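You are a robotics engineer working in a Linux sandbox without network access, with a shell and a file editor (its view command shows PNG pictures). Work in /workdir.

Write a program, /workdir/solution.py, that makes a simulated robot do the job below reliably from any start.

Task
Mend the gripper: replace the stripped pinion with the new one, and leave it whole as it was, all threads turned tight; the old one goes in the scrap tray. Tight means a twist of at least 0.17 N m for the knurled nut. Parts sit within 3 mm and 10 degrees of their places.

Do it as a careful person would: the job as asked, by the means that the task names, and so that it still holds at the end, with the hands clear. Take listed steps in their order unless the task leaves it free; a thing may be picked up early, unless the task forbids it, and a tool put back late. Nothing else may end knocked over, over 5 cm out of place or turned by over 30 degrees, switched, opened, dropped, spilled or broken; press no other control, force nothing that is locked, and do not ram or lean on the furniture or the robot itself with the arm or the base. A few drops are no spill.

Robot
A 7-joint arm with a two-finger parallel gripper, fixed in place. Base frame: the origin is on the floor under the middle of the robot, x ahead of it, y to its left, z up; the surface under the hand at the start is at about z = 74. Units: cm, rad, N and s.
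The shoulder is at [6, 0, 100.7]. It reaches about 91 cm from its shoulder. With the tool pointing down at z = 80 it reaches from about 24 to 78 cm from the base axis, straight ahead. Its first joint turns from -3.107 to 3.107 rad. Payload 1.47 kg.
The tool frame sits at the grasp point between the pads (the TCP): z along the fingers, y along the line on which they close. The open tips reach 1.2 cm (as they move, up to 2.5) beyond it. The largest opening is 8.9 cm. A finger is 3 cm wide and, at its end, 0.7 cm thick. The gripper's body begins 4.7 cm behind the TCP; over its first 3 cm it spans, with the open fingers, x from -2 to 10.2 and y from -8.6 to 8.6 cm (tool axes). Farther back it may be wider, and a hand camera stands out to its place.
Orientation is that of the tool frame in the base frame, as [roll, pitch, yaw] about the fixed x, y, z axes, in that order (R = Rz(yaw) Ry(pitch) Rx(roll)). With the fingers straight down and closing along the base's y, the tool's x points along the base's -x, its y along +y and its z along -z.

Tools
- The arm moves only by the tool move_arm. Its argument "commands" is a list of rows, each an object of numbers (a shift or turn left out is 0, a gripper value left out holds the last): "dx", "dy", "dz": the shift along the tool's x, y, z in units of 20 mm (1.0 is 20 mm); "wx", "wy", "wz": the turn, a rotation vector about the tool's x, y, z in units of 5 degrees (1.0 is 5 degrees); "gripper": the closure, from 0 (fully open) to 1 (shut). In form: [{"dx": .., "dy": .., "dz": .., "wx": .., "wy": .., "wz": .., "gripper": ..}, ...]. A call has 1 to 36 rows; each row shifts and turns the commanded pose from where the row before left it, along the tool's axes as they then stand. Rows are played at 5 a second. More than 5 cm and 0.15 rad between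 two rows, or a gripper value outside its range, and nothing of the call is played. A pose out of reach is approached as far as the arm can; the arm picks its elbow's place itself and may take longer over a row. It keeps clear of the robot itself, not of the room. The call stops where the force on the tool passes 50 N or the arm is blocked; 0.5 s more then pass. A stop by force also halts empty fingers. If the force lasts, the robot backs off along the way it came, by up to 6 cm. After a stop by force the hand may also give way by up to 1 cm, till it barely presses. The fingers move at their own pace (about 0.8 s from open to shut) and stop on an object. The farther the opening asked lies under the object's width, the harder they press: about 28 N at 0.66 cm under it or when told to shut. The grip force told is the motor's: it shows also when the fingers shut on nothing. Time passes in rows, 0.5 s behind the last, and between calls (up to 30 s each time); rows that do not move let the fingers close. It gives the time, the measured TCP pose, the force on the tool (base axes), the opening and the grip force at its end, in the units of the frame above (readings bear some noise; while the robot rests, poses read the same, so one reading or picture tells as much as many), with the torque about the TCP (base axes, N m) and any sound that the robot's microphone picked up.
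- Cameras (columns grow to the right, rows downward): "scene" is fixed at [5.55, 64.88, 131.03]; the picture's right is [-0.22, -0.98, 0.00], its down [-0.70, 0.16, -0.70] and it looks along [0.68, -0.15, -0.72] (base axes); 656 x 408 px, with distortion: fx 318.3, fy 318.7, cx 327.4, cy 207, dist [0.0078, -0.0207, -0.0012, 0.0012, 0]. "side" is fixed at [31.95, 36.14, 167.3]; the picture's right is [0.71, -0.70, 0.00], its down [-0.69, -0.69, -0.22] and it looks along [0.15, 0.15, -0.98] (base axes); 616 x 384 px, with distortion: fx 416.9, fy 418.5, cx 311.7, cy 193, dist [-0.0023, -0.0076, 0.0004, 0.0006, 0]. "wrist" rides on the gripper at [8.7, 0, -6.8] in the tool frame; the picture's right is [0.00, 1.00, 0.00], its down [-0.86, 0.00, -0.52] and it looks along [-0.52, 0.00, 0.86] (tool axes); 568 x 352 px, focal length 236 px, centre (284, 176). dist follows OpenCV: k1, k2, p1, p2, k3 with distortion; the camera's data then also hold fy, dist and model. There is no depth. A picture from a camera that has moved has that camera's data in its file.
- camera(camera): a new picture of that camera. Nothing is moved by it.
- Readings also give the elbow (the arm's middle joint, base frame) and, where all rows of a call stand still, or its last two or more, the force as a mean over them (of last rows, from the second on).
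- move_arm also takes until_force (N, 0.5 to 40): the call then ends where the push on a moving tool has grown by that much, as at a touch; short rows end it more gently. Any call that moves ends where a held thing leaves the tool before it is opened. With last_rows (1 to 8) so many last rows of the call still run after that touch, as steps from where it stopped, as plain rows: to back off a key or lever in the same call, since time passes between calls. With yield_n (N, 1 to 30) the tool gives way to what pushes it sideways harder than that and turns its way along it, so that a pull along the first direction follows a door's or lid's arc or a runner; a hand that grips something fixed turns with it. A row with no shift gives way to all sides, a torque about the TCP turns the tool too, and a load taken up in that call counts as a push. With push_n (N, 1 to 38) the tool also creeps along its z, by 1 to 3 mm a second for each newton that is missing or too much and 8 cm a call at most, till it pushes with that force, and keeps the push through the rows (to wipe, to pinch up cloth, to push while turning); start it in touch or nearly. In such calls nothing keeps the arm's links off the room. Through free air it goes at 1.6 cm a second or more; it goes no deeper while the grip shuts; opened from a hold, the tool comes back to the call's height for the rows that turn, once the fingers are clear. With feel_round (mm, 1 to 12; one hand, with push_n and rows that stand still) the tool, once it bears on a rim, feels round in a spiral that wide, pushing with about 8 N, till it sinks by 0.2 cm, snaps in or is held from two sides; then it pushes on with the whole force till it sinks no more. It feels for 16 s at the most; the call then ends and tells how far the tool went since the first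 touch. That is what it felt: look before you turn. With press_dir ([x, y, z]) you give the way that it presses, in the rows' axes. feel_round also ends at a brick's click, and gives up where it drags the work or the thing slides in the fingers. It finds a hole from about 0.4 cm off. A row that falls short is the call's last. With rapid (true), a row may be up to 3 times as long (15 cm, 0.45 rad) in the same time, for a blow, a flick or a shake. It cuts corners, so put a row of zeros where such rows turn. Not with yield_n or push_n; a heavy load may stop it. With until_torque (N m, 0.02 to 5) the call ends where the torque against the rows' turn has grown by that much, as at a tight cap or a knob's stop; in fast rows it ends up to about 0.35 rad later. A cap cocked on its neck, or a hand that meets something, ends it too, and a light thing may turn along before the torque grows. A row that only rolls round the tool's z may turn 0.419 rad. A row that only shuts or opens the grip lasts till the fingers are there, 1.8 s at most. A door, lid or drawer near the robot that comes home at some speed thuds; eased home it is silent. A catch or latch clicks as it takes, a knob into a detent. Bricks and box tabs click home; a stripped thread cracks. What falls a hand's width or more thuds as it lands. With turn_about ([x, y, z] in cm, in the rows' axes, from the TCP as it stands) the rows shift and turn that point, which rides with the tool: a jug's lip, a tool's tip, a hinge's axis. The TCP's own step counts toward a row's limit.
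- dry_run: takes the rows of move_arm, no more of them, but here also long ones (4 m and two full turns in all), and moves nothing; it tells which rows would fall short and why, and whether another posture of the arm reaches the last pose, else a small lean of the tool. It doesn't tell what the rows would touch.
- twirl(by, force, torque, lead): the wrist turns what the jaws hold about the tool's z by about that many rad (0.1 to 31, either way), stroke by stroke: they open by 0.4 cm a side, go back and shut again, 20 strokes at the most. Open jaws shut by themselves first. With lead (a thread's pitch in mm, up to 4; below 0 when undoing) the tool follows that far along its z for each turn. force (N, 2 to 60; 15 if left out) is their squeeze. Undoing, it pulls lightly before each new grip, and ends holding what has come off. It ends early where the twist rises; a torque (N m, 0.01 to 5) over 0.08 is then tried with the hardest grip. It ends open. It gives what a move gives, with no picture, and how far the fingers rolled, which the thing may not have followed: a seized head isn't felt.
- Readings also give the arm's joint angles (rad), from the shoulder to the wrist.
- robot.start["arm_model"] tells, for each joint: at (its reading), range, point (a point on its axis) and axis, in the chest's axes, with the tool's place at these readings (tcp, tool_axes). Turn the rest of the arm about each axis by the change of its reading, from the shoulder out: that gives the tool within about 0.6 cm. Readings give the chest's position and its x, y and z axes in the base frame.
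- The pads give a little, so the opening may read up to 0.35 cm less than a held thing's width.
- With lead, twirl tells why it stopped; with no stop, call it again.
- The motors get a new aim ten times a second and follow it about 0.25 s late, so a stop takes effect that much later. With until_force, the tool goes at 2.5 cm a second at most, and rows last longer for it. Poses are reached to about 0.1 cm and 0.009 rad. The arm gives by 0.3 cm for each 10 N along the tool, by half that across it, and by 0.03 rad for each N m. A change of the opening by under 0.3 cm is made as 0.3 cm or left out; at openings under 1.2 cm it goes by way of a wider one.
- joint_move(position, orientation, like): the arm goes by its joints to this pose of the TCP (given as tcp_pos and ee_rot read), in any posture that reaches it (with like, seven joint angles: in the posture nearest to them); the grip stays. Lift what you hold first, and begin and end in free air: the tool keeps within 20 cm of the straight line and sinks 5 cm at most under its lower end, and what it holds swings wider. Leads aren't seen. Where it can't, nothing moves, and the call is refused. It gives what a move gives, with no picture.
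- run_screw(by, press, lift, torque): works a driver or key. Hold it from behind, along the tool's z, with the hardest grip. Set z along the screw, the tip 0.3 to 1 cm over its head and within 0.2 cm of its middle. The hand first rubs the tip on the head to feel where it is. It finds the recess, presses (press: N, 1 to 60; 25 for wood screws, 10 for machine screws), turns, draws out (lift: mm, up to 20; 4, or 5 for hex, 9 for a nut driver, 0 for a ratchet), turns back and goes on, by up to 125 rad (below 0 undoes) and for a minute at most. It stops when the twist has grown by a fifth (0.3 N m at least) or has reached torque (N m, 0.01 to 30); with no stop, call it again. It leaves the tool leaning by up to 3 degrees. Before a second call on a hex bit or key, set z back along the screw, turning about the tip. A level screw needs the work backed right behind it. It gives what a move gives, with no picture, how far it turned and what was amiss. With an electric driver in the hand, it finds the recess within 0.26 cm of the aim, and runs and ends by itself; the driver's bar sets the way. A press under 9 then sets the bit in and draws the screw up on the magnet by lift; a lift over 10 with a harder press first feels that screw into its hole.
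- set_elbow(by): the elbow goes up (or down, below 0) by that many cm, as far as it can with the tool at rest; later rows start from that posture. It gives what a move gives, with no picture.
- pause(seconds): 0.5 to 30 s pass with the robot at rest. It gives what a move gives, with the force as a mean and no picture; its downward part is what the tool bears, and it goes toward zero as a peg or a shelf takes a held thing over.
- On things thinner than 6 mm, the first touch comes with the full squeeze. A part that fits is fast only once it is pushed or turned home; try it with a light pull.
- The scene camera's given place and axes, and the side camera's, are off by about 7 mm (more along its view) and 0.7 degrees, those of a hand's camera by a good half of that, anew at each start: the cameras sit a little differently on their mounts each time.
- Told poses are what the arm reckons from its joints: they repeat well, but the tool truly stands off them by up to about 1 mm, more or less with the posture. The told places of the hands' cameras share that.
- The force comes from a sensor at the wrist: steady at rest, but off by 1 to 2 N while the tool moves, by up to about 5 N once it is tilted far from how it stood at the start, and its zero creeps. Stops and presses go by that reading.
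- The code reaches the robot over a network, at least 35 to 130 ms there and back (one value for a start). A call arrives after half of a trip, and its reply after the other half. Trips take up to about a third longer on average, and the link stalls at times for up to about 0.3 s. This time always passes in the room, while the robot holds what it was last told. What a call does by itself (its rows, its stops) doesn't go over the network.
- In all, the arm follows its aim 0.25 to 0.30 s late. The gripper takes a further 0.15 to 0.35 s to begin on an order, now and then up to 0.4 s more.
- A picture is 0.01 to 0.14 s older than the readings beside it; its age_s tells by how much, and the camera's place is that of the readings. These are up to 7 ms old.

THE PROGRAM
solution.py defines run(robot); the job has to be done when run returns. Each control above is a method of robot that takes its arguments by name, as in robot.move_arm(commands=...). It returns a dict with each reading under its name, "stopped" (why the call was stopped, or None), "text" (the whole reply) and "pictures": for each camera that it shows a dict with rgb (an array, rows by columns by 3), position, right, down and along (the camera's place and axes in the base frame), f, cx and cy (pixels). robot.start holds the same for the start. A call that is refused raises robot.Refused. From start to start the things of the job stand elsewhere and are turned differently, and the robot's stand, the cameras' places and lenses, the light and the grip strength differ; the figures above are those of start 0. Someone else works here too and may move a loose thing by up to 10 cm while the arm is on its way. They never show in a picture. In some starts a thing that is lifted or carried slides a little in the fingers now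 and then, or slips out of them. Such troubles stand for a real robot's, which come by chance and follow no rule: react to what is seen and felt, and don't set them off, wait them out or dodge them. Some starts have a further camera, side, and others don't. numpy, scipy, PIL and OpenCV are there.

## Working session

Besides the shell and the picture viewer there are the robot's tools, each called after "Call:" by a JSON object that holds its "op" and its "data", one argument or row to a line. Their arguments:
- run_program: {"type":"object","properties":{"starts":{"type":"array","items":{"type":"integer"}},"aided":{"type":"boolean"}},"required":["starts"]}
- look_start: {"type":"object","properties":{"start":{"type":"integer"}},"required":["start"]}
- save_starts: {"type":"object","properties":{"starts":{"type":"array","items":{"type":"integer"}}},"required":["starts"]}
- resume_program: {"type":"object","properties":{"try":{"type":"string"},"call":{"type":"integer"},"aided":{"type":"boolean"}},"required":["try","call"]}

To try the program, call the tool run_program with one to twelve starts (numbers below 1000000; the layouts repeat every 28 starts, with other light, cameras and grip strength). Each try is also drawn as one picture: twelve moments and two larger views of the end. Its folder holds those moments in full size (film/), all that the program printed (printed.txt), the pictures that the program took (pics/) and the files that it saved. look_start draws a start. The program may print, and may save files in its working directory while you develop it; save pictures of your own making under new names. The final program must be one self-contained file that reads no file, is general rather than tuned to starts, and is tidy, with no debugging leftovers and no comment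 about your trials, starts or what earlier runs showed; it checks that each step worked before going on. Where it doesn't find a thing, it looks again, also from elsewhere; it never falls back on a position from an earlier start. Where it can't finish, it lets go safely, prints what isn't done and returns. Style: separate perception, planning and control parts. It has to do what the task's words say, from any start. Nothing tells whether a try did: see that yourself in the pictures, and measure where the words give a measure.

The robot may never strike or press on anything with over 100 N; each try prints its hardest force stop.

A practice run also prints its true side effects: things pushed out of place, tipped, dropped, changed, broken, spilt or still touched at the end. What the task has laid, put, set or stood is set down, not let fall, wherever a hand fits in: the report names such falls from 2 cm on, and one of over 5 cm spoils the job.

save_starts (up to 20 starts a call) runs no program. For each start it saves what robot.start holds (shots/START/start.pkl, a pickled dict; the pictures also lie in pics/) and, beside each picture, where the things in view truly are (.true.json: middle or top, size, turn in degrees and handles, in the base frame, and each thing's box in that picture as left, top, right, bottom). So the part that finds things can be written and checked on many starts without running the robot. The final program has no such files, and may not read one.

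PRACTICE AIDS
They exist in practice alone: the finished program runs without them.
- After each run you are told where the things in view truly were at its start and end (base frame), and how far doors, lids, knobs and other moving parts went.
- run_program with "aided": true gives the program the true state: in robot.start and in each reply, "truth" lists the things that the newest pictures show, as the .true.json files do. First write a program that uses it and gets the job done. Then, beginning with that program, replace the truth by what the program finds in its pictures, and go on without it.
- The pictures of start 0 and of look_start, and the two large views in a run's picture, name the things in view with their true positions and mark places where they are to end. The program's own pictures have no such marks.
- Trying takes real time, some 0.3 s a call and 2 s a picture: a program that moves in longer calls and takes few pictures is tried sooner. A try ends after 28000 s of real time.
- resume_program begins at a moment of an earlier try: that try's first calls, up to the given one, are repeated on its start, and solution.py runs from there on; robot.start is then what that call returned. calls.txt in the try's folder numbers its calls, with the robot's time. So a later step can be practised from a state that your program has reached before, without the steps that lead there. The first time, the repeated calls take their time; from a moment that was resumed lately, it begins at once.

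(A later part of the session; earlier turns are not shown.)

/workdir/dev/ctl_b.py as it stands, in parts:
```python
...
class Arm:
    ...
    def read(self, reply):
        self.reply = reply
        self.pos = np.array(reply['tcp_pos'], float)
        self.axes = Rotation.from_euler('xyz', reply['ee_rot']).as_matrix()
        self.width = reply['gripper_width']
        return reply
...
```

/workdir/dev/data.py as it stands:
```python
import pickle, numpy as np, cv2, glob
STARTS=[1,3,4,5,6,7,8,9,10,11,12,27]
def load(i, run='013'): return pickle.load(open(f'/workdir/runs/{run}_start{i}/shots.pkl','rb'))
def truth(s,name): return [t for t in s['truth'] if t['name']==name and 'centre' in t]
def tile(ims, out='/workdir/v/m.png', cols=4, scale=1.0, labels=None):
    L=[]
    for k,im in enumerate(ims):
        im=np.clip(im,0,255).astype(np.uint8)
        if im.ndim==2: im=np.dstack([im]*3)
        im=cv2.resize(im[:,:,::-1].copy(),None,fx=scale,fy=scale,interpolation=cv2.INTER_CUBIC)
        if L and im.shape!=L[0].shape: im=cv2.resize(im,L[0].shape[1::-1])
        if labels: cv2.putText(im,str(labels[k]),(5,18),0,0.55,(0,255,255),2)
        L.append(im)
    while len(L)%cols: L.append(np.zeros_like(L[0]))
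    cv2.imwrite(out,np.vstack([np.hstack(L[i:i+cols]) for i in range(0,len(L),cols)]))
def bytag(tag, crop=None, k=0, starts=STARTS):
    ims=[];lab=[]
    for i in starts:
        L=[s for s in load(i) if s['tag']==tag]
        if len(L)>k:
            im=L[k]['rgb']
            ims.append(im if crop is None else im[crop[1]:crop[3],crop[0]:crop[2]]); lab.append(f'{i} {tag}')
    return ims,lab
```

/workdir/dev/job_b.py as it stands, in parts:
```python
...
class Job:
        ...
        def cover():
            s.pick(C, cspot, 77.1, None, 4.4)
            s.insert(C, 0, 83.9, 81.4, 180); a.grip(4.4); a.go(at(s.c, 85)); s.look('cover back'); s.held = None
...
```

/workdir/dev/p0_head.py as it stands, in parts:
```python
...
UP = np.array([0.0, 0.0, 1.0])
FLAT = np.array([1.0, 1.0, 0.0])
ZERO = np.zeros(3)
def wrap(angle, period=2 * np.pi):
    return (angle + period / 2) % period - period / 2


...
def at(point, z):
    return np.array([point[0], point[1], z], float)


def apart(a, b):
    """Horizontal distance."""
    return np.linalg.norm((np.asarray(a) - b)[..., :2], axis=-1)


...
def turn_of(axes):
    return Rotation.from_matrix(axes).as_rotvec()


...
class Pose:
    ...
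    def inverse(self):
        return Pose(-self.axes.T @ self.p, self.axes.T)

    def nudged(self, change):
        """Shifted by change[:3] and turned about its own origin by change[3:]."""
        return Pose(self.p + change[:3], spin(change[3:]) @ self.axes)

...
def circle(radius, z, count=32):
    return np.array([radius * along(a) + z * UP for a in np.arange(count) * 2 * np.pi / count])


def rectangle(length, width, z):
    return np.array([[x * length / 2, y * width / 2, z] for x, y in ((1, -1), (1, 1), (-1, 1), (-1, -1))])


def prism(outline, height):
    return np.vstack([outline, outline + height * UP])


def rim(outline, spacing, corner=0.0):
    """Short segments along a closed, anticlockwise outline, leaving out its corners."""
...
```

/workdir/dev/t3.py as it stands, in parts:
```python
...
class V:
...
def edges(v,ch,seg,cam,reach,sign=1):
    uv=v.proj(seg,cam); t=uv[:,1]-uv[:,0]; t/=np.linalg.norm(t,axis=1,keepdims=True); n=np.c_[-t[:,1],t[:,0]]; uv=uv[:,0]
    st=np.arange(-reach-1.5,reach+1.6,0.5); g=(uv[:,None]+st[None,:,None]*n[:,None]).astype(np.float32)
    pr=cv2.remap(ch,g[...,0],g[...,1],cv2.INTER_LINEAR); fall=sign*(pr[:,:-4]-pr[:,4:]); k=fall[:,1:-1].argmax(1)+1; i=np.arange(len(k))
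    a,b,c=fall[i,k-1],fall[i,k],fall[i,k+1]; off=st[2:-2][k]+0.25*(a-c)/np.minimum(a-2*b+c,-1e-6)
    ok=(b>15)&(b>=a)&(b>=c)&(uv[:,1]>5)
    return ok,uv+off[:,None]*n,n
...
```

View /workdir/v/m.png

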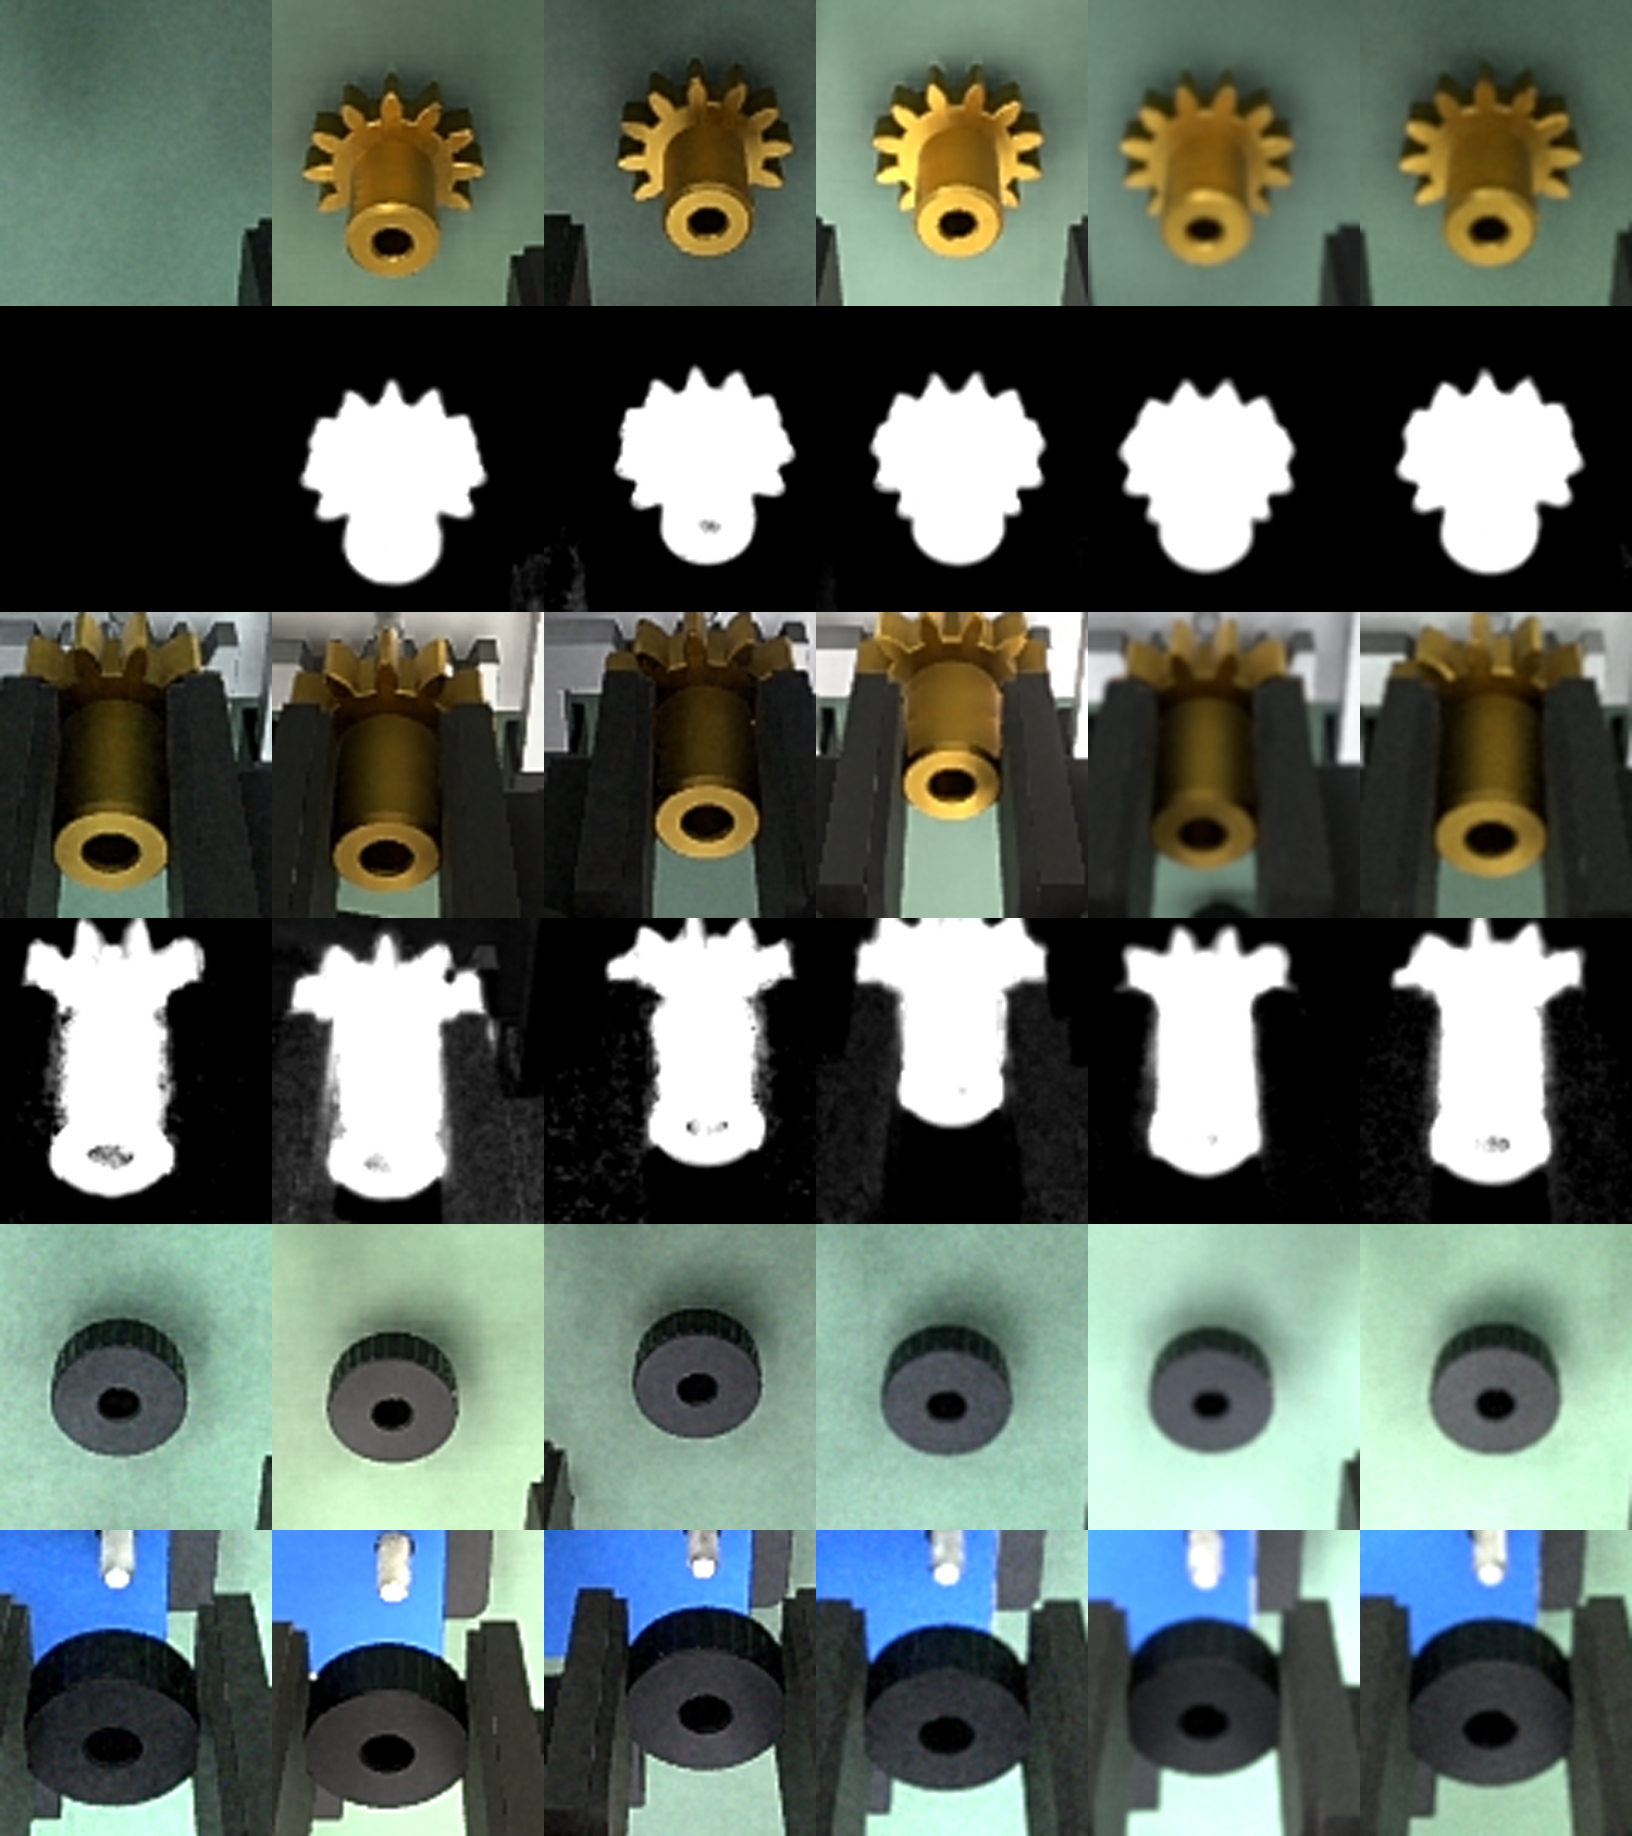

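```bash
cd /workdir/dev && cat > p1_parts.py <<'E'


# ------------------------------------------------------------- the parts
# A part's own frame has its origin in the middle of its foot and z along its axis.

TABLE_Z = 74.0      # roughly; a touch measures it
BODY_TOP = 4.3      # the cover's seat, over the table
PINION_SEAT = 3.2
STUD_TOP = 6.1
STUD_OFFSET = 5.6
THREAD_START = 5.3  # where a loose nut's foot rests on its stud
NUT_SEAT = 4.7
HUB_TOP = 6.2
TRAY_FLOOR = 0.4
TEETH = 12


@dataclass
class Part:
    name: str
    colour: str
    solids: list            # convex point sets that make up its shape
    radius: float
    height: float
    period: float = 0.0     # turn after which it looks the same; 0 if round
    grip_width: float = 0.0
    grip_height: float = 0.0  # of the TCP over its foot


def pinion_solids():
    tooth = np.array([[1.05, -0.24, 0], [1.4, -0.22, 0], [1.7, -0.07, 0],
                      [1.7, 0.07, 0], [1.4, 0.22, 0], [1.05, 0.24, 0]])
    teeth = [prism(Pose.level(ZERO, k * 2 * np.pi / TEETH)(tooth), 0.9) for k in range(TEETH)]
    return teeth + [prism(circle(1.12, 0), 0.9), prism(circle(0.8, 0), 3.0)]


NUT = Part('knurled nut', 'black', [prism(circle(1.2, 0.5), 1.0), prism(circle(0.6, 0), 0.5)],
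           radius=1.2, height=1.5, grip_width=2.4, grip_height=2.75)
COVER = Part('cover', 'blue', [prism(rectangle(13.2, 6.8, 0), 0.4), prism(circle(1.4, 0), 1.8)],
             radius=7.4, height=1.8, period=np.pi, grip_width=2.8, grip_height=3.1)
NEW_PINION = Part('new pinion', 'brass', pinion_solids(), radius=1.7, height=3.0,
                  period=2 * np.pi / TEETH, grip_width=1.6, grip_height=3.8)
OLD_PINION = Part('stripped pinion', 'pale', pinion_solids(), radius=1.7, height=3.0,
                  period=2 * np.pi / TEETH, grip_width=1.6, grip_height=3.8)
TRAY = Part('scrap tray', 'red', [prism(rectangle(12, 10, 0), 2.8)], radius=7.8, height=2.8, period=np.pi)


def finger_reach(opening):
    """How far the finger tips stand beyond the TCP."""
    return np.sqrt(5.5 ** 2 - (opening / 2 - 0.9) ** 2) - 3.01


def finger_solids(opening):
    """The fingers and their links, in the tool frame."""
    inner, tip = opening / 2, finger_reach(opening)
    sections = [[(inner, tip), (inner + 0.7, tip), (inner + 0.7, tip - 5.5), (inner, tip - 5.5)],
                [(inner + 0.4, tip - 2.0), (inner + 1.4, tip - 2.0), (inner + 1.4, tip - 6), (inner + 0.4, tip - 6)],
                [(inner + 0.6, tip - 4.0), (inner + 2.2, tip - 4.0), (7.5, -7.0), (0.6, -7.0)]]
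    return [np.array([[x, side * y, z] for x in (-1.5, 1.5) for y, z in section])
            for section in sections for side in (-1, 1)]
E
cat > p2_view.py <<'E'


# ============================================================ perception

def ramp(value, low, high):
    return np.clip((value - low) / (high - low), 0, 1)


def told_camera(picture):
    axes = np.column_stack([picture['right'], picture['down'], picture['along']])
    return Pose(np.array(picture['position'], float), Rotation.from_matrix(axes).as_matrix())


class View:
    """A picture with the pose of its camera; for the wrist camera also that of the tool."""

    def __init__(self, picture, tool=None, mount=None, opening=None):
        self.focal = np.array([picture['f'], picture.get('fy', picture['f'])])
        self.centre = np.array([picture['cx'], picture['cy']])
        rgb = np.asarray(picture['rgb'], np.float32)
        if picture.get('dist') is not None:
            lens = np.array([[self.focal[0], 0, self.centre[0]], [0, self.focal[1], self.centre[1]], [0, 0, 1]])
            rgb = cv2.undistort(rgb, lens, np.array(picture['dist'], float))
        self.rgb = cv2.GaussianBlur(rgb, (0, 0), 0.7)
        self.shape = self.rgb.shape[:2]
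        self.tool = tool
        self.camera = told_camera(picture) if tool is None else tool @ mount
        self.hidden = np.zeros(self.shape, bool)
        if tool is not None:
            self.hide(finger_solids(opening), tool)
        self.maps = self._colour_maps()

    def _colour_maps(self):
        """How much each pixel looks like each material, and channels for finding edges."""
        red, green, blue = np.moveaxis(self.rgb + 6, 2, 0)
        warm, cool = np.log(red / green), np.log(blue / green)
        greenish = (warm < -0.1) & (warm > -0.4) & (cool < -0.02) & (cool > -0.35) & (green > 50)
        mat_warm, mat_cool, level = -0.21, -0.13, 135.0
        if greenish.mean() > 0.02:
            mat_warm, mat_cool, level = (np.median(c[greenish]) for c in (warm, cool, green))
        warm, cool = warm - mat_warm, cool - mat_cool
        off_mat = np.hypot(warm, cool)
        bright = np.maximum(np.maximum(red, green), blue) / level
        return {
            'mat': ((off_mat < 0.1) & (green > 0.4 * level)).astype(np.float32),
            'blue': ramp(cool - warm, 0.4, 0.9),
            'brass': ramp(warm - cool, 0.2, 0.75) * ramp(warm, 0.9, 0.7),
            'red': ramp(warm + 0.8 * cool, 0.45, 0.85) * ramp(warm, 0.4, 0.7),
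            'black': ramp(bright, 0.7, 0.45) * ramp(off_mat, 0.6, 0.45),
            'pale': ramp(warm, 0.08, 0.2) * ramp(warm, 0.75, 0.55) * ramp(cool, -0.45, -0.3),
            'blueness': (blue - red) / level,
            'lightness': red / level,
        }

    def project(self, points, camera=None):
        local = (camera or self.camera).inverse()(points)
        return self.centre + self.focal * local[..., :2] / np.maximum(local[..., 2:], 0.5)

    def on_plane(self, pixels, z):
        """Where the rays through some pixels meet a level plane."""
        flat = (np.asarray(pixels, float) - self.centre) / self.focal
        rays = np.concatenate([flat, np.ones_like(flat[..., :1])], -1) @ self.camera.axes.T
        return self.camera.p + rays * (z - self.camera.p[2]) / np.minimum(rays[..., 2:], -1e-3)

    def sees(self, pixels):
        u, v = np.moveaxis(np.rint(pixels).astype(int), -1, 0)
        inside = (u > 2) & (v > 2) & (u < self.shape[1] - 3) & (v < self.shape[0] - 3)
        return inside & ~self.hidden[np.where(inside, v, 0), np.where(inside, u, 0)]

    def sample(self, name, pixels):
        grid = np.asarray(pixels, np.float32).reshape(-1, pixels.shape[-2], 2)
        values = cv2.remap(self.maps[name], grid, None, cv2.INTER_LINEAR, borderMode=cv2.BORDER_REPLICATE)
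        return values.reshape(pixels.shape[:-1])

    def silhouette(self, solids, pose, box, fine=4):
        """How much of each pixel of a box (left, top, right, bottom) some solids cover."""
        size = (box[2] - box[0], box[3] - box[1])
        canvas = np.zeros((size[1] * fine, size[0] * fine), np.uint8)
        corners = (self.project(pose(np.vstack(solids))) - box[:2] + 0.5) * fine - 0.5
        corners = np.rint(np.clip(corners, -8000, 8000) * 16).astype(np.int32)
        for points in np.split(corners, np.cumsum([len(s) for s in solids])[:-1]):
            cv2.fillConvexPoly(canvas, cv2.convexHull(points), 255, shift=4)
        return cv2.resize(canvas, size, interpolation=cv2.INTER_AREA) / np.float32(255)

    def hide(self, solids, pose):
        """Mark what some solids stand in front of."""
        covered = self.silhouette(solids, pose, np.array([0, 0, *self.shape[::-1]]), fine=1)
        self.hidden |= cv2.dilate(covered, np.ones((5, 5))) > 0

    def box_round(self, solids, pose, margin):
        pixels = self.project(pose(np.vstack(solids)))
        limit = np.array(self.shape[::-1])
        low = np.clip(pixels.min(0) - margin, 0, limit - 2)
        return np.concatenate([low, np.clip(pixels.max(0) + margin, low + 2, limit)]).astype(int)
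E
cat > t4.py <<'E'
for f in ('p0_head.py','p1_parts.py','p2_view.py'): exec(open(f).read())
import t3
from data import *
import pickle
mounts={}
for i in STARTS:
    S=load(i); views=[t3.V(s) for s in S[:10]]
    M=[v.tool.inverse()@v.told for v in views]; mounts[i]=Pose(np.mean([m.p for m in M],0),Rotation.from_matrix([m.axes for m in M]).mean().as_matrix())
ims=[]
for i in (11,):
    S=load(i)
    for tag in ('survey','nut on','knurled nut carried','cover off','pinion lifted','old on'):
        s=[s for s in S if s['tag']==tag][0]; v=View(s,Pose(s['tcp'],s['R']),mounts[i],s['width'])
        im=s['rgb'].copy(); e=cv2.morphologyEx(v.hidden.astype(np.uint8),cv2.MORPH_GRADIENT,np.ones((2,2)))>0; im=np.clip(im*1.4,0,255); im[e]=(255,0,255); ims.append(im[160:,60:510])
tile(ims,cols=3,scale=1.4)
E
python3 t4.py
```

```text
(no output)
```

View /workdir/v/m.png

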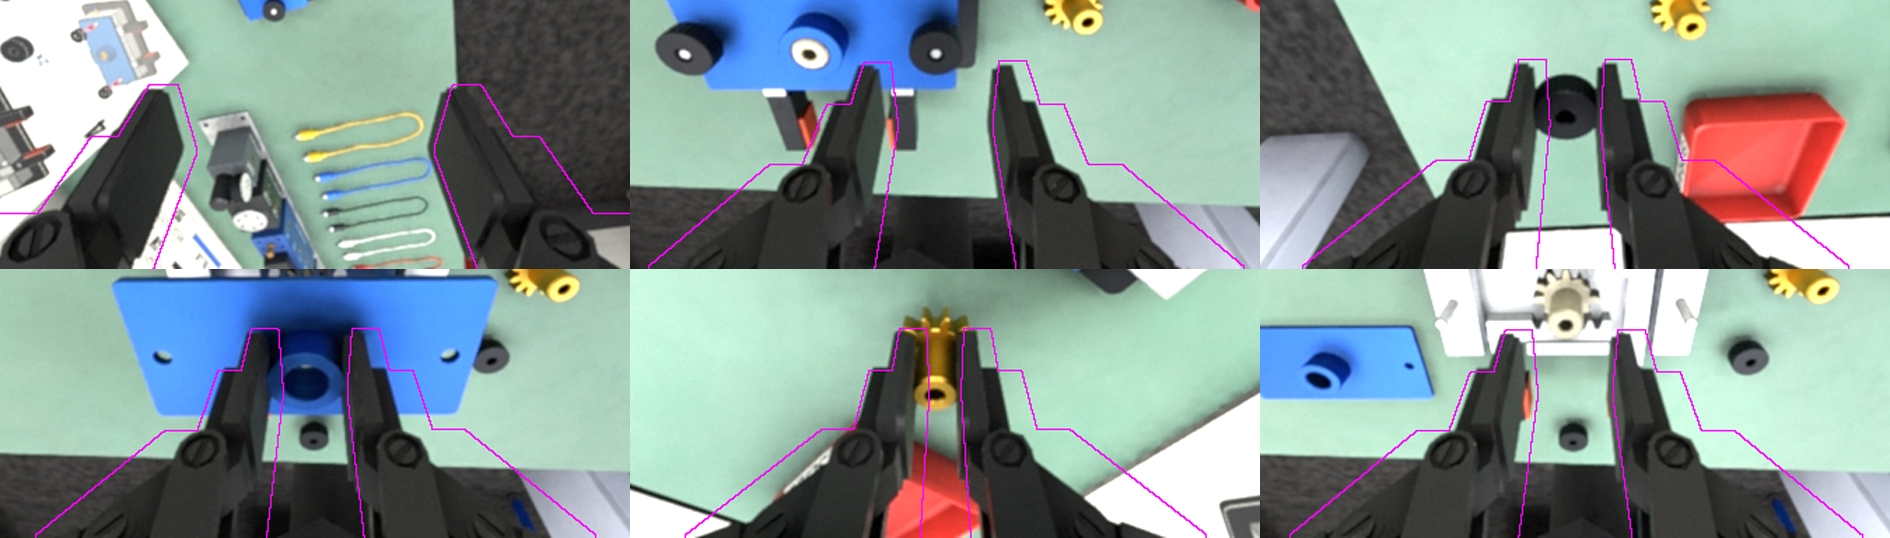

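```bash
cd /workdir/dev && sed -i 's/(inner + 0.4, tip - 2.0), (inner + 1.4, tip - 2.0), (inner + 1.4, tip - 6), (inner + 0.4, tip - 6)/(inner + 0.4, tip - 2.0), (inner + 1.1, tip - 2.0), (inner + 1.1, tip - 6), (inner + 0.4, tip - 6)/; s/(inner + 0.6, tip - 4.0), (inner + 2.2, tip - 4.0), (7.5, -7.0), (0.6, -7.0)/(inner + 0.6, tip - 4.2), (inner + 1.8, tip - 4.2), (6.5, -7.0), (0.6, -7.0)/' p1_parts.py && cat > p3_fit.py <<'E'


# ------------------------------------------------- fitting models to views

def freedoms(shifts=(), turns=()):
    """The ways in which a fit may move a pose; a vector's length is how far that is likely."""
    return np.array([[*s, 0, 0, 0] for s in shifts] + [[0, 0, 0, *t] for t in turns], float).T


SLIDE = freedoms([(3, 0, 0), (0, 3, 0)])
SLIDE_AND_TURN = freedoms([(3, 0, 0), (0, 3, 0)], [(0, 0, 1)])
ANY_WAY = freedoms(2 * np.eye(3), 0.5 * np.eye(3))


@dataclass
class Edge:
    """An outline, as anticlockwise segments, across which a channel steps."""
    segments: np.ndarray
    channel: str
    step: float             # least step from outside to inside, with its sign
    wall: float = 0.0       # depth of the wall that hangs from it, if that counts as inside


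COVER_EDGES = [Edge(rim(rectangle(13.2, 6.8, 0.4), 0.3, 0.5), 'blueness', 0.12),
               Edge(rim(circle(0.85, 1.83, 24), 1), 'blueness', -0.08)]
BODY_EDGES = [Edge(rim(rectangle(13.2, 6.8, 0), 0.25, 0.2), 'lightness', 0.1)]
STUD_EDGES = [Edge(rim(circle(0.25, 0, 16), 1), 'lightness', 0.1)]
NUT_EDGES = [Edge(rim(circle(1.2, 1.5), 1), 'brightness', -0.1, wall=1.0),
             Edge(rim(circle(0.36, 1.5, 20), 1), 'brightness', -0.03)]
HUB_EDGES = [Edge(rim(circle(0.78, 3.0, 24), 1), 'lightness', 0.08),
             Edge(rim(circle(0.36, 3.0, 20), 1), 'lightness', -0.08)]


class EdgeMatch:
    """Where a view shows the points of an edge, looked for near where a pose puts them."""

    def __init__(self, view, edge, pose, reach):
        segments = edge.segments.copy()
        outward = np.cross(segments[:, 1] - segments[:, 0], UP)
        facing = np.sum((pose.inverse()(view.camera.p) - segments[:, 0]) * outward, 1) > 0
        segments[facing, :, 2] -= edge.wall
        pixels = view.project(pose(segments))
        way = pixels[:, 1] - pixels[:, 0]
        normals = way[:, ::-1] * [-1, 1] / np.maximum(np.linalg.norm(way, axis=1, keepdims=True), 1e-9)
        offsets = np.arange(-reach - 1.5, reach + 1.6, 0.5)
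        profiles = view.sample(edge.channel, pixels[:, :1] + offsets[:, None] * normals[:, None])
        steps = (profiles[:, :-4] - profiles[:, 4:]) / edge.step
        peak = steps[:, 1:-1].argmax(1) + 1
        before, top, after = (steps[np.arange(len(peak)), peak + k] for k in (-1, 0, 1))
        offset = offsets[2:-2][peak] + 0.25 * (before - after) / np.minimum(before - 2 * top + after, -1e-6)
        found = pixels[:, 0] + offset[:, None] * normals
        visible = view.sees(pixels[:, 0])
        good = visible & (top > 1) & (top >= before) & (top >= after)
        good[good] = view.sees(found[good])
        self.view, self.visible = view, visible.sum()
        self.points, self.found, self.normals = segments[good, 0], found[good], normals[good]

    def errors(self, pose, camera=None):
        return np.sum((self.view.project(pose(self.points), camera) - self.found) * self.normals, 1)


def agreement(matches, pose):
    """The share of the visible edge points that lie where the pose puts them."""
    close = sum(np.sum(np.abs(m.errors(pose)) < 1.0) for m in matches)
    return close / max(sum(m.visible for m in matches), 12)


def fit_edges(views, edges, pose, ways, reaches=(6, 3, 1.5)):
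    """The pose at which some edges fall on those in the views, and how well they do."""
    x = np.zeros(ways.shape[1])
    for reach in reaches:
        matches = [EdgeMatch(v, e, pose.nudged(ways @ x), reach) for v in views for e in edges]

        def residuals(x):
            moved = pose.nudged(ways @ x)
            return np.concatenate([m.errors(moved) for m in matches] + [0.5 * x])

        x = least_squares(residuals, x, loss='cauchy', f_scale=0.25 * reach).x
    pose = pose.nudged(ways @ x)
    return pose, agreement(matches, pose)


class ShapeMatch:
    """A part's silhouette against the patch of its colour in a view."""

    def __init__(self, view, part, pose):
        self.view, self.part = view, part
        self.box = box = view.box_round(part.solids, pose, 9)
        window = np.s_[box[1]:box[3], box[0]:box[2]]
        self.visible = (~view.hidden[window]).astype(np.float32)
        self.seen = view.maps[part.colour][window] * self.visible
        self.fine = 4 if self.seen.size < 20000 else 2

    def drawn(self, pose):
        covered = self.view.silhouette(self.part.solids, pose, self.box, self.fine)
        return cv2.GaussianBlur(covered, (0, 0), 0.7) * self.visible

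    def errors(self, pose, blur):
        return cv2.GaussianBlur(self.drawn(pose) - self.seen, (0, 0), blur).ravel()

    def overlap(self, pose):
        drawn = self.drawn(pose)
        return np.minimum(drawn, self.seen).sum() / max(np.maximum(drawn, self.seen).sum(), 10)


def fit_shape(views, part, pose, ways, blurs=(2.5, 1.0)):
    """The pose at which a part's silhouette covers its colour in the views, and how well it does."""
    x = np.zeros(ways.shape[1])
    probes = np.diag(0.03 / np.linalg.norm(ways, axis=0))
    for blur in blurs:
        matches = [ShapeMatch(v, part, pose.nudged(ways @ x)) for v in views]

        def residuals(x):
            moved = pose.nudged(ways @ x)
            return np.concatenate([m.errors(moved, blur) for m in matches] + [0.7 * x])

        def slopes(x):
            return np.column_stack([(residuals(x + d) - residuals(x - d)) / (2 * d.sum()) for d in probes])

        x = least_squares(residuals, x, slopes, max_nfev=8, xtol=1e-3, ftol=1e-3).x
    pose = pose.nudged(ways @ x)
    return pose, float(np.mean([m.overlap(pose) for m in matches]))


def best_phase(view, part, pose):
    """The turn about its own axis at which a part's silhouette fits best."""
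    match = ShapeMatch(view, part, pose)
    return max((pose @ Pose.level(ZERO, a) for a in np.arange(-4, 4) * part.period / 8), key=match.overlap)


def calibrate(views, mount, cover):
    """The wrist camera's true mount and the cover's pose, from views of the cover in many poses of the tool."""
    ways = freedoms([(0.5, 0, 0), (0, 0.5, 0), (0, 0, 0.5)], 0.01 * np.eye(3))
    x = np.zeros(9)

    def unpack(x):
        return mount.nudged(ways @ x[:6]), cover.nudged(SLIDE_AND_TURN @ x[6:])

    def residuals(x):
        mounted, pose = unpack(x)
        return np.concatenate([m.errors(pose, m.view.tool @ mounted) for m in matches] + [x])

    for reach in (14, 8, 4, 2, 1.5):
        matches = [EdgeMatch(v, e, unpack(x)[1], reach) for v in views for e in COVER_EDGES]
        x = least_squares(residuals, x, loss='cauchy', f_scale=0.25 * reach).x
        for view in views:
            view.camera = view.tool @ unpack(x)[0]
    return *unpack(x), agreement(matches, unpack(x)[1])


# --------------------------------------------------------- finding things

def on_mat(view, place, radius, table):
    """The share of mat on a ring round a place."""
    pixels = view.project(circle(radius, table) + place * FLAT)
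    visible = view.sees(pixels)
    return view.sample('mat', pixels)[visible].sum() / max(visible.sum(), 8)


def patches(view, part, foot):
    """Rough upright poses for the patches of a part's colour that have about its size."""
    mask = ((view.maps[part.colour] > 0.5) & ~view.hidden).astype(np.uint8)
    mask = cv2.morphologyEx(cv2.morphologyEx(mask, cv2.MORPH_CLOSE, np.ones((3, 3))), cv2.MORPH_OPEN, np.ones((2, 2)))
    middle = foot + part.height * (0.25 if part is COVER else 0.5)
    for outline in cv2.findContours(mask, cv2.RETR_EXTERNAL, cv2.CHAIN_APPROX_NONE)[0]:
        area = cv2.contourArea(cv2.convexHull(outline))
        if area < 12:
            continue
        places = view.on_plane(outline[:, 0], middle)
        if apart(places, view.camera.p).max() > 130:
            continue
        centre, sides, angle = cv2.minAreaRect(places[:, :2].astype(np.float32))
        pose = Pose.level(at(centre, foot), np.radians(angle if sides[0] > sides[1] else angle + 90))
        expected = view.silhouette(part.solids, pose, view.box_round(part.solids, pose, 2), fine=1).sum()
        if 0.3 * expected < area < 2.0 * expected:
            yield pose


def find_upright(view, part, table, foot=None, near=None, within=np.inf):
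    """The poses of a part wherever a view shows it standing on the mat, the best first."""
    raised = foot is not None
    found = []
    for pose in patches(view, part, foot if raised else table):
        if near is not None and apart(pose.p, near) > within:
            continue
        if on_mat(view, pose.p, part.radius + (5 if raised else 2), table) < 0.25:
            continue
        pose, overlap = fit_shape([view], part, pose, SLIDE_AND_TURN if part.radius > 5 else SLIDE)
        if overlap > 0.55:
            found.append((pose, overlap))
    return sorted(found, key=lambda item: -item[1])
E
sed -i "s/            'lightness': red \/ level,/            'lightness': red \/ level,\n            'brightness': bright,/" p2_view.py
cat > pl.py <<'E'
import os
for f in ('p0_head.py','p1_parts.py','p2_view.py','p3_fit.py'): exec(compile(open('/workdir/dev/'+f).read(),f,'exec'))
from data import *
import pickle, time
np.set_printoptions(precision=3,suppress=True,linewidth=220)
def mk(s,mount): return View(s,Pose(s['tcp'],s['R']),mount,s['width'])
def mount0(s): return Pose(s['tcp'],s['R']).inverse()@told_camera(s)
def tpose(t,foot): return Pose.level(at(t['centre'],foot),np.radians(t['yaw']))
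def cal(i):
    d=pickle.load(open('/workdir/dev/cal.pkl','rb'))[i]; return Pose(*d[0]),Pose(*d[1])
E
cat > t5.py <<'E'
from pl import *
out={}
for i in STARTS:
    S=load(i); m=mount0(S[0]); t0=time.time()
    V=[mk(s,m) for s in S[:10]]; t1=time.time()
    t=tpose(truth(S[0],'gripper cover')[0],78.3)
    F=[find_upright(v,COVER,74,78.3) for v in V[:3]]; t2=time.time()
    c=F[2][0][0]
    m2,c2,q=calibrate(V,m,c); t3=time.time()
    out[i]=((m2.p,m2.axes),(c2.p,c2.axes))
    print(i,[[(round(float(apart(p.p,t.p)),2),round(o,2)) for p,o in f] for f in F],m2.p-m.p,np.degrees(turn_of(m2.axes@m.axes.T)),c2.p-t.p,np.degrees(wrap(c2.yaw-t.yaw,np.pi)).round(2),q.round(2),np.diff([t0,t1,t2,t3]).round(2))
    for part,name in ((TRAY,'scrap tray'),(NEW_PINION,'pinion')):
        t=np.array(truth(S[2],name)[0]['centre'])
        print('     ',name,[[(round(float(apart(p.p,t)),2),round(o,2)) for p,o in find_upright(v,part,74)] for v in V])
pickle.dump(out,open('cal.pkl','wb'))
E
python3 t5.py
```

```text
1 [[(0.79, 0.85)], [(0.8, 0.84)], [(0.67, 0.85)]] [-0.446  0.214  0.523] [-0.398 -0.375 -0.155] [ 0.014 -0.018  0.   ] -0.52 0.9 [0.12 0.08 0.19]
      scrap tray [[], [(0.49, 0.9)], [(0.6, 0.88)], [(0.81, 0.77)], [(1.65, 0.77)], [], [], [], [(4.68, 0.68)], [(2.41, 0.82)]]
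      pinion [[], [(0.35, 0.84)], [(0.44, 0.63)], [(0.22, 0.83)], [(0.54, 0.84)], [], [], [], [], [(0.39, 0.88)]]
3 [[(0.33, 0.83), (27.78, 0.57)], [(0.27, 0.84)], [(0.35, 0.85)]] [-0.391  0.004  0.133] [-0.349  0.307 -0.345] [-0.002 -0.036  0.   ] 0.25 0.9 [0.08 0.13 0.17]
      scrap tray [[], [(0.52, 0.92)], [(0.45, 0.87)], [(1.4, 0.76)], [(1.03, 0.83)], [], [], [(0.78, 0.96)], [(1.93, 0.73)], [(1.16, 0.81)]]
      pinion [[], [(0.11, 0.83)], [(0.08, 0.88)], [(0.18, 0.87)], [(0.21, 0.88)], [], [], [(0.22, 0.9)], [(0.26, 0.82)], [(0.2, 0.86)]]
4 [[(0.61, 0.85)], [(0.62, 0.85)], [(0.46, 0.85)]] [0.315 0.293 0.213] [-0.307 -0.354 -0.231] [-0.002  0.089  0.   ] 0.12 0.9 [0.06 0.06 0.17]
      scrap tray [[(87.3, 0.66)], [(0.37, 0.93)], [(0.76, 0.85)], [(0.61, 0.86)], [(0.61, 0.95)], [], [], [], [(0.56, 0.98)], [(0.75, 0.88)]]
      pinion [[(0.17, 0.88)], [], [(0.2, 0.84)], [(0.27, 0.85)], [], [(0.16, 0.9)], [], [], [], [(0.29, 0.86)]]
5 [[(0.42, 0.84)], [(0.48, 0.85)], [(0.51, 0.85)]] [ 0.558  0.134 -0.196] [-0.231 -0.318 -0.423] [-0.013 -0.039  0.   ] 0.01 0.9 [0.07 0.09 0.18]
      scrap tray [[(92.13, 0.63), (98.34, 0.55)], [(0.31, 0.95)], [(0.38, 0.88)], [(0.76, 0.97)], [(0.69, 0.97)], [], [], [], [], [(0.82, 0.98)]]
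      pinion [[(0.08, 0.88)], [(0.1, 0.7)], [(0.18, 0.87)], [(0.17, 0.89)], [(0.2, 0.87)], [], [], [(0.13, 0.85)], [(0.21, 0.74)], []]
6 [[(0.53, 0.84), (32.52, 0.61)], [(0.32, 0.85)], [(0.29, 0.83)]] [-0.09  -0.215 -0.315] [0.245 0.062 0.136] [-0.034 -0.078  0.   ] -0.11 0.9 [0.06 0.11 0.18]
      scrap tray [[], [(0.53, 0.91)], [(0.38, 0.91)], [], [(0.74, 0.87)], [], [], [], [(0.69, 0.97)], []]
      pinion [[], [(0.12, 0.87)], [(0.07, 0.86)], [(0.09, 0.9)], [(0.21, 0.76)], [], [], [(0.16, 0.87)], [(0.23, 0.87)], [(0.18, 0.88)]]
7 [[(0.03, 0.82), (32.04, 0.55)], [(0.32, 0.83)], [(0.18, 0.82)]] [ 0.168  0.086 -0.458] [-0.13  -0.162  0.032] [-0.014  0.047  0.   ] -0.09 0.9 [0.06 0.12 0.2 ]
      scrap tray [[(1.11, 0.87)], [], [(0.52, 0.88)], [(0.65, 0.9)], [(0.45, 0.98)], [(1.95, 0.73)], [(68.89, 0.71)], [], [(0.59, 0.97)], [(0.91, 0.91)]]
      pinion [[], [(0.24, 0.73)], [(0.18, 0.84)], [(0.26, 0.83)], [(0.19, 0.77)], [], [], [(61.9, 0.55)], [(0.2, 0.9)], [(0.36, 0.86)]]
8 [[(0.2, 0.85)], [(0.17, 0.85)], [(0.13, 0.84)]] [-0.084  0.091  0.15 ] [ 0.068 -0.068 -0.579] [-0.044  0.015  0.   ] 0.11 0.9 [0.07 0.08 0.18]
      scrap tray [[(0.98, 0.76), (84.73, 0.74)], [], [(0.7, 0.84)], [(0.79, 0.84)], [(0.62, 0.95)], [(2.02, 0.91)], [], [], [(0.89, 0.92)], [(1.15, 0.84)]]
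      pinion [[(0.2, 0.85)], [], [(0.19, 0.85)], [(0.2, 0.86)], [], [(0.18, 0.86)], [(0.25, 0.87)], [], [], [(0.28, 0.87)]]
9 [[(0.95, 0.84)], [(0.93, 0.85)], [(0.85, 0.84)]] [-0.436  0.226  0.222] [-0.238 -0.755  0.096] [0.086 0.011 0.   ] -0.09 0.89 [0.06 0.08 0.17]
      scrap tray [[], [(0.25, 0.96)], [(0.4, 0.9)], [(0.67, 0.93)], [(0.68, 0.97)], [], [], [], [(0.81, 0.95)], [(0.82, 0.96)]]
      pinion [[], [(0.3, 0.87)], [(0.36, 0.87)], [], [(0.47, 0.85)], [], [(61.61, 0.56)], [], [], []]
10 [[(0.69, 0.83), (67.23, 0.56)], [(0.54, 0.85)], [(0.45, 0.83), (34.72, 0.58)]] [ 0.376 -0.254 -0.37 ] [0.314 0.021 0.123] [-0.075  0.028  0.   ] 0.32 0.9 [0.06 0.13 0.23]
      scrap tray [[(1.33, 0.86)], [(0.06, 0.96)], [(0.39, 0.89)], [(0.36, 0.91)], [(0.29, 0.96)], [(1.98, 0.61)], [], [], [(0.44, 0.97)], [(0.75, 0.88)]]
      pinion [[], [(0.16, 0.88)], [(0.04, 0.88)], [(0.17, 0.89)], [(0.44, 0.88)], [], [], [(0.19, 0.87)], [(0.24, 0.85)], [(0.17, 0.87)]]
11 [[(0.34, 0.83)], [(0.45, 0.85)], [(0.45, 0.83)]] [ 0.186  0.232 -0.41 ] [-0.041  0.285 -0.347] [-0.034 -0.012  0.   ] 0.67 0.9 [0.06 0.09 0.23]
      scrap tray [[], [(0.28, 0.96)], [(0.6, 0.88)], [(0.68, 0.95)], [(0.2, 0.76)], [], [], [], [(0.69, 0.95)], [(0.77, 0.98)]]
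      pinion [[(0.05, 0.84)], [(0.21, 0.6)], [(0.14, 0.88)], [(0.16, 0.89)], [(0.1, 0.89)], [], [], [(0.02, 0.84)], [(0.4, 0.67)], [(0.18, 0.83)]]
12 [[(0.5, 0.83)], [(0.35, 0.85)], [(0.52, 0.85)]] [-0.247 -0.545  0.111] [-0.262  0.268  0.21 ] [-0.08   0.037  0.   ] -0.03 0.9 [0.06 0.08 0.18]
      scrap tray [[(0.96, 0.8)], [(0.13, 0.95)], [(0.35, 0.89)], [(0.34, 0.92)], [(0.36, 0.99)], [(79.22, 0.59), (93.98, 0.56)], [], [], [(0.51, 0.95)], [(0.58, 0.92)]]
      pinion [[], [(0.04, 0.82)], [(0.1, 0.86)], [(0.18, 0.81)], [(0.05, 0.84)], [], [], [(0.13, 0.89)], [], []]
27 [[(0.57, 0.84)], [(0.61, 0.84)], [(0.35, 0.85)]] [-0.371 -0.226  0.572] [-0.333 -0.463 -0.46 ] [ 0.096 -0.013  0.   ] -0.21 0.89 [0.06 0.06 0.22]
      scrap tray [[(84.71, 0.73), (104.84, 0.69)], [(0.41, 0.9)], [(0.44, 0.9)], [(0.74, 0.82)], [(0.64, 0.86)], [], [], [], [(0.96, 0.61)], []]
      pinion [[(0.11, 0.87)], [], [(0.14, 0.86)], [(0.11, 0.87)], [], [(0.08, 0.89)], [(0.07, 0.86)], [], [(0.08, 0.89)], [(0.29, 0.92)]]
```

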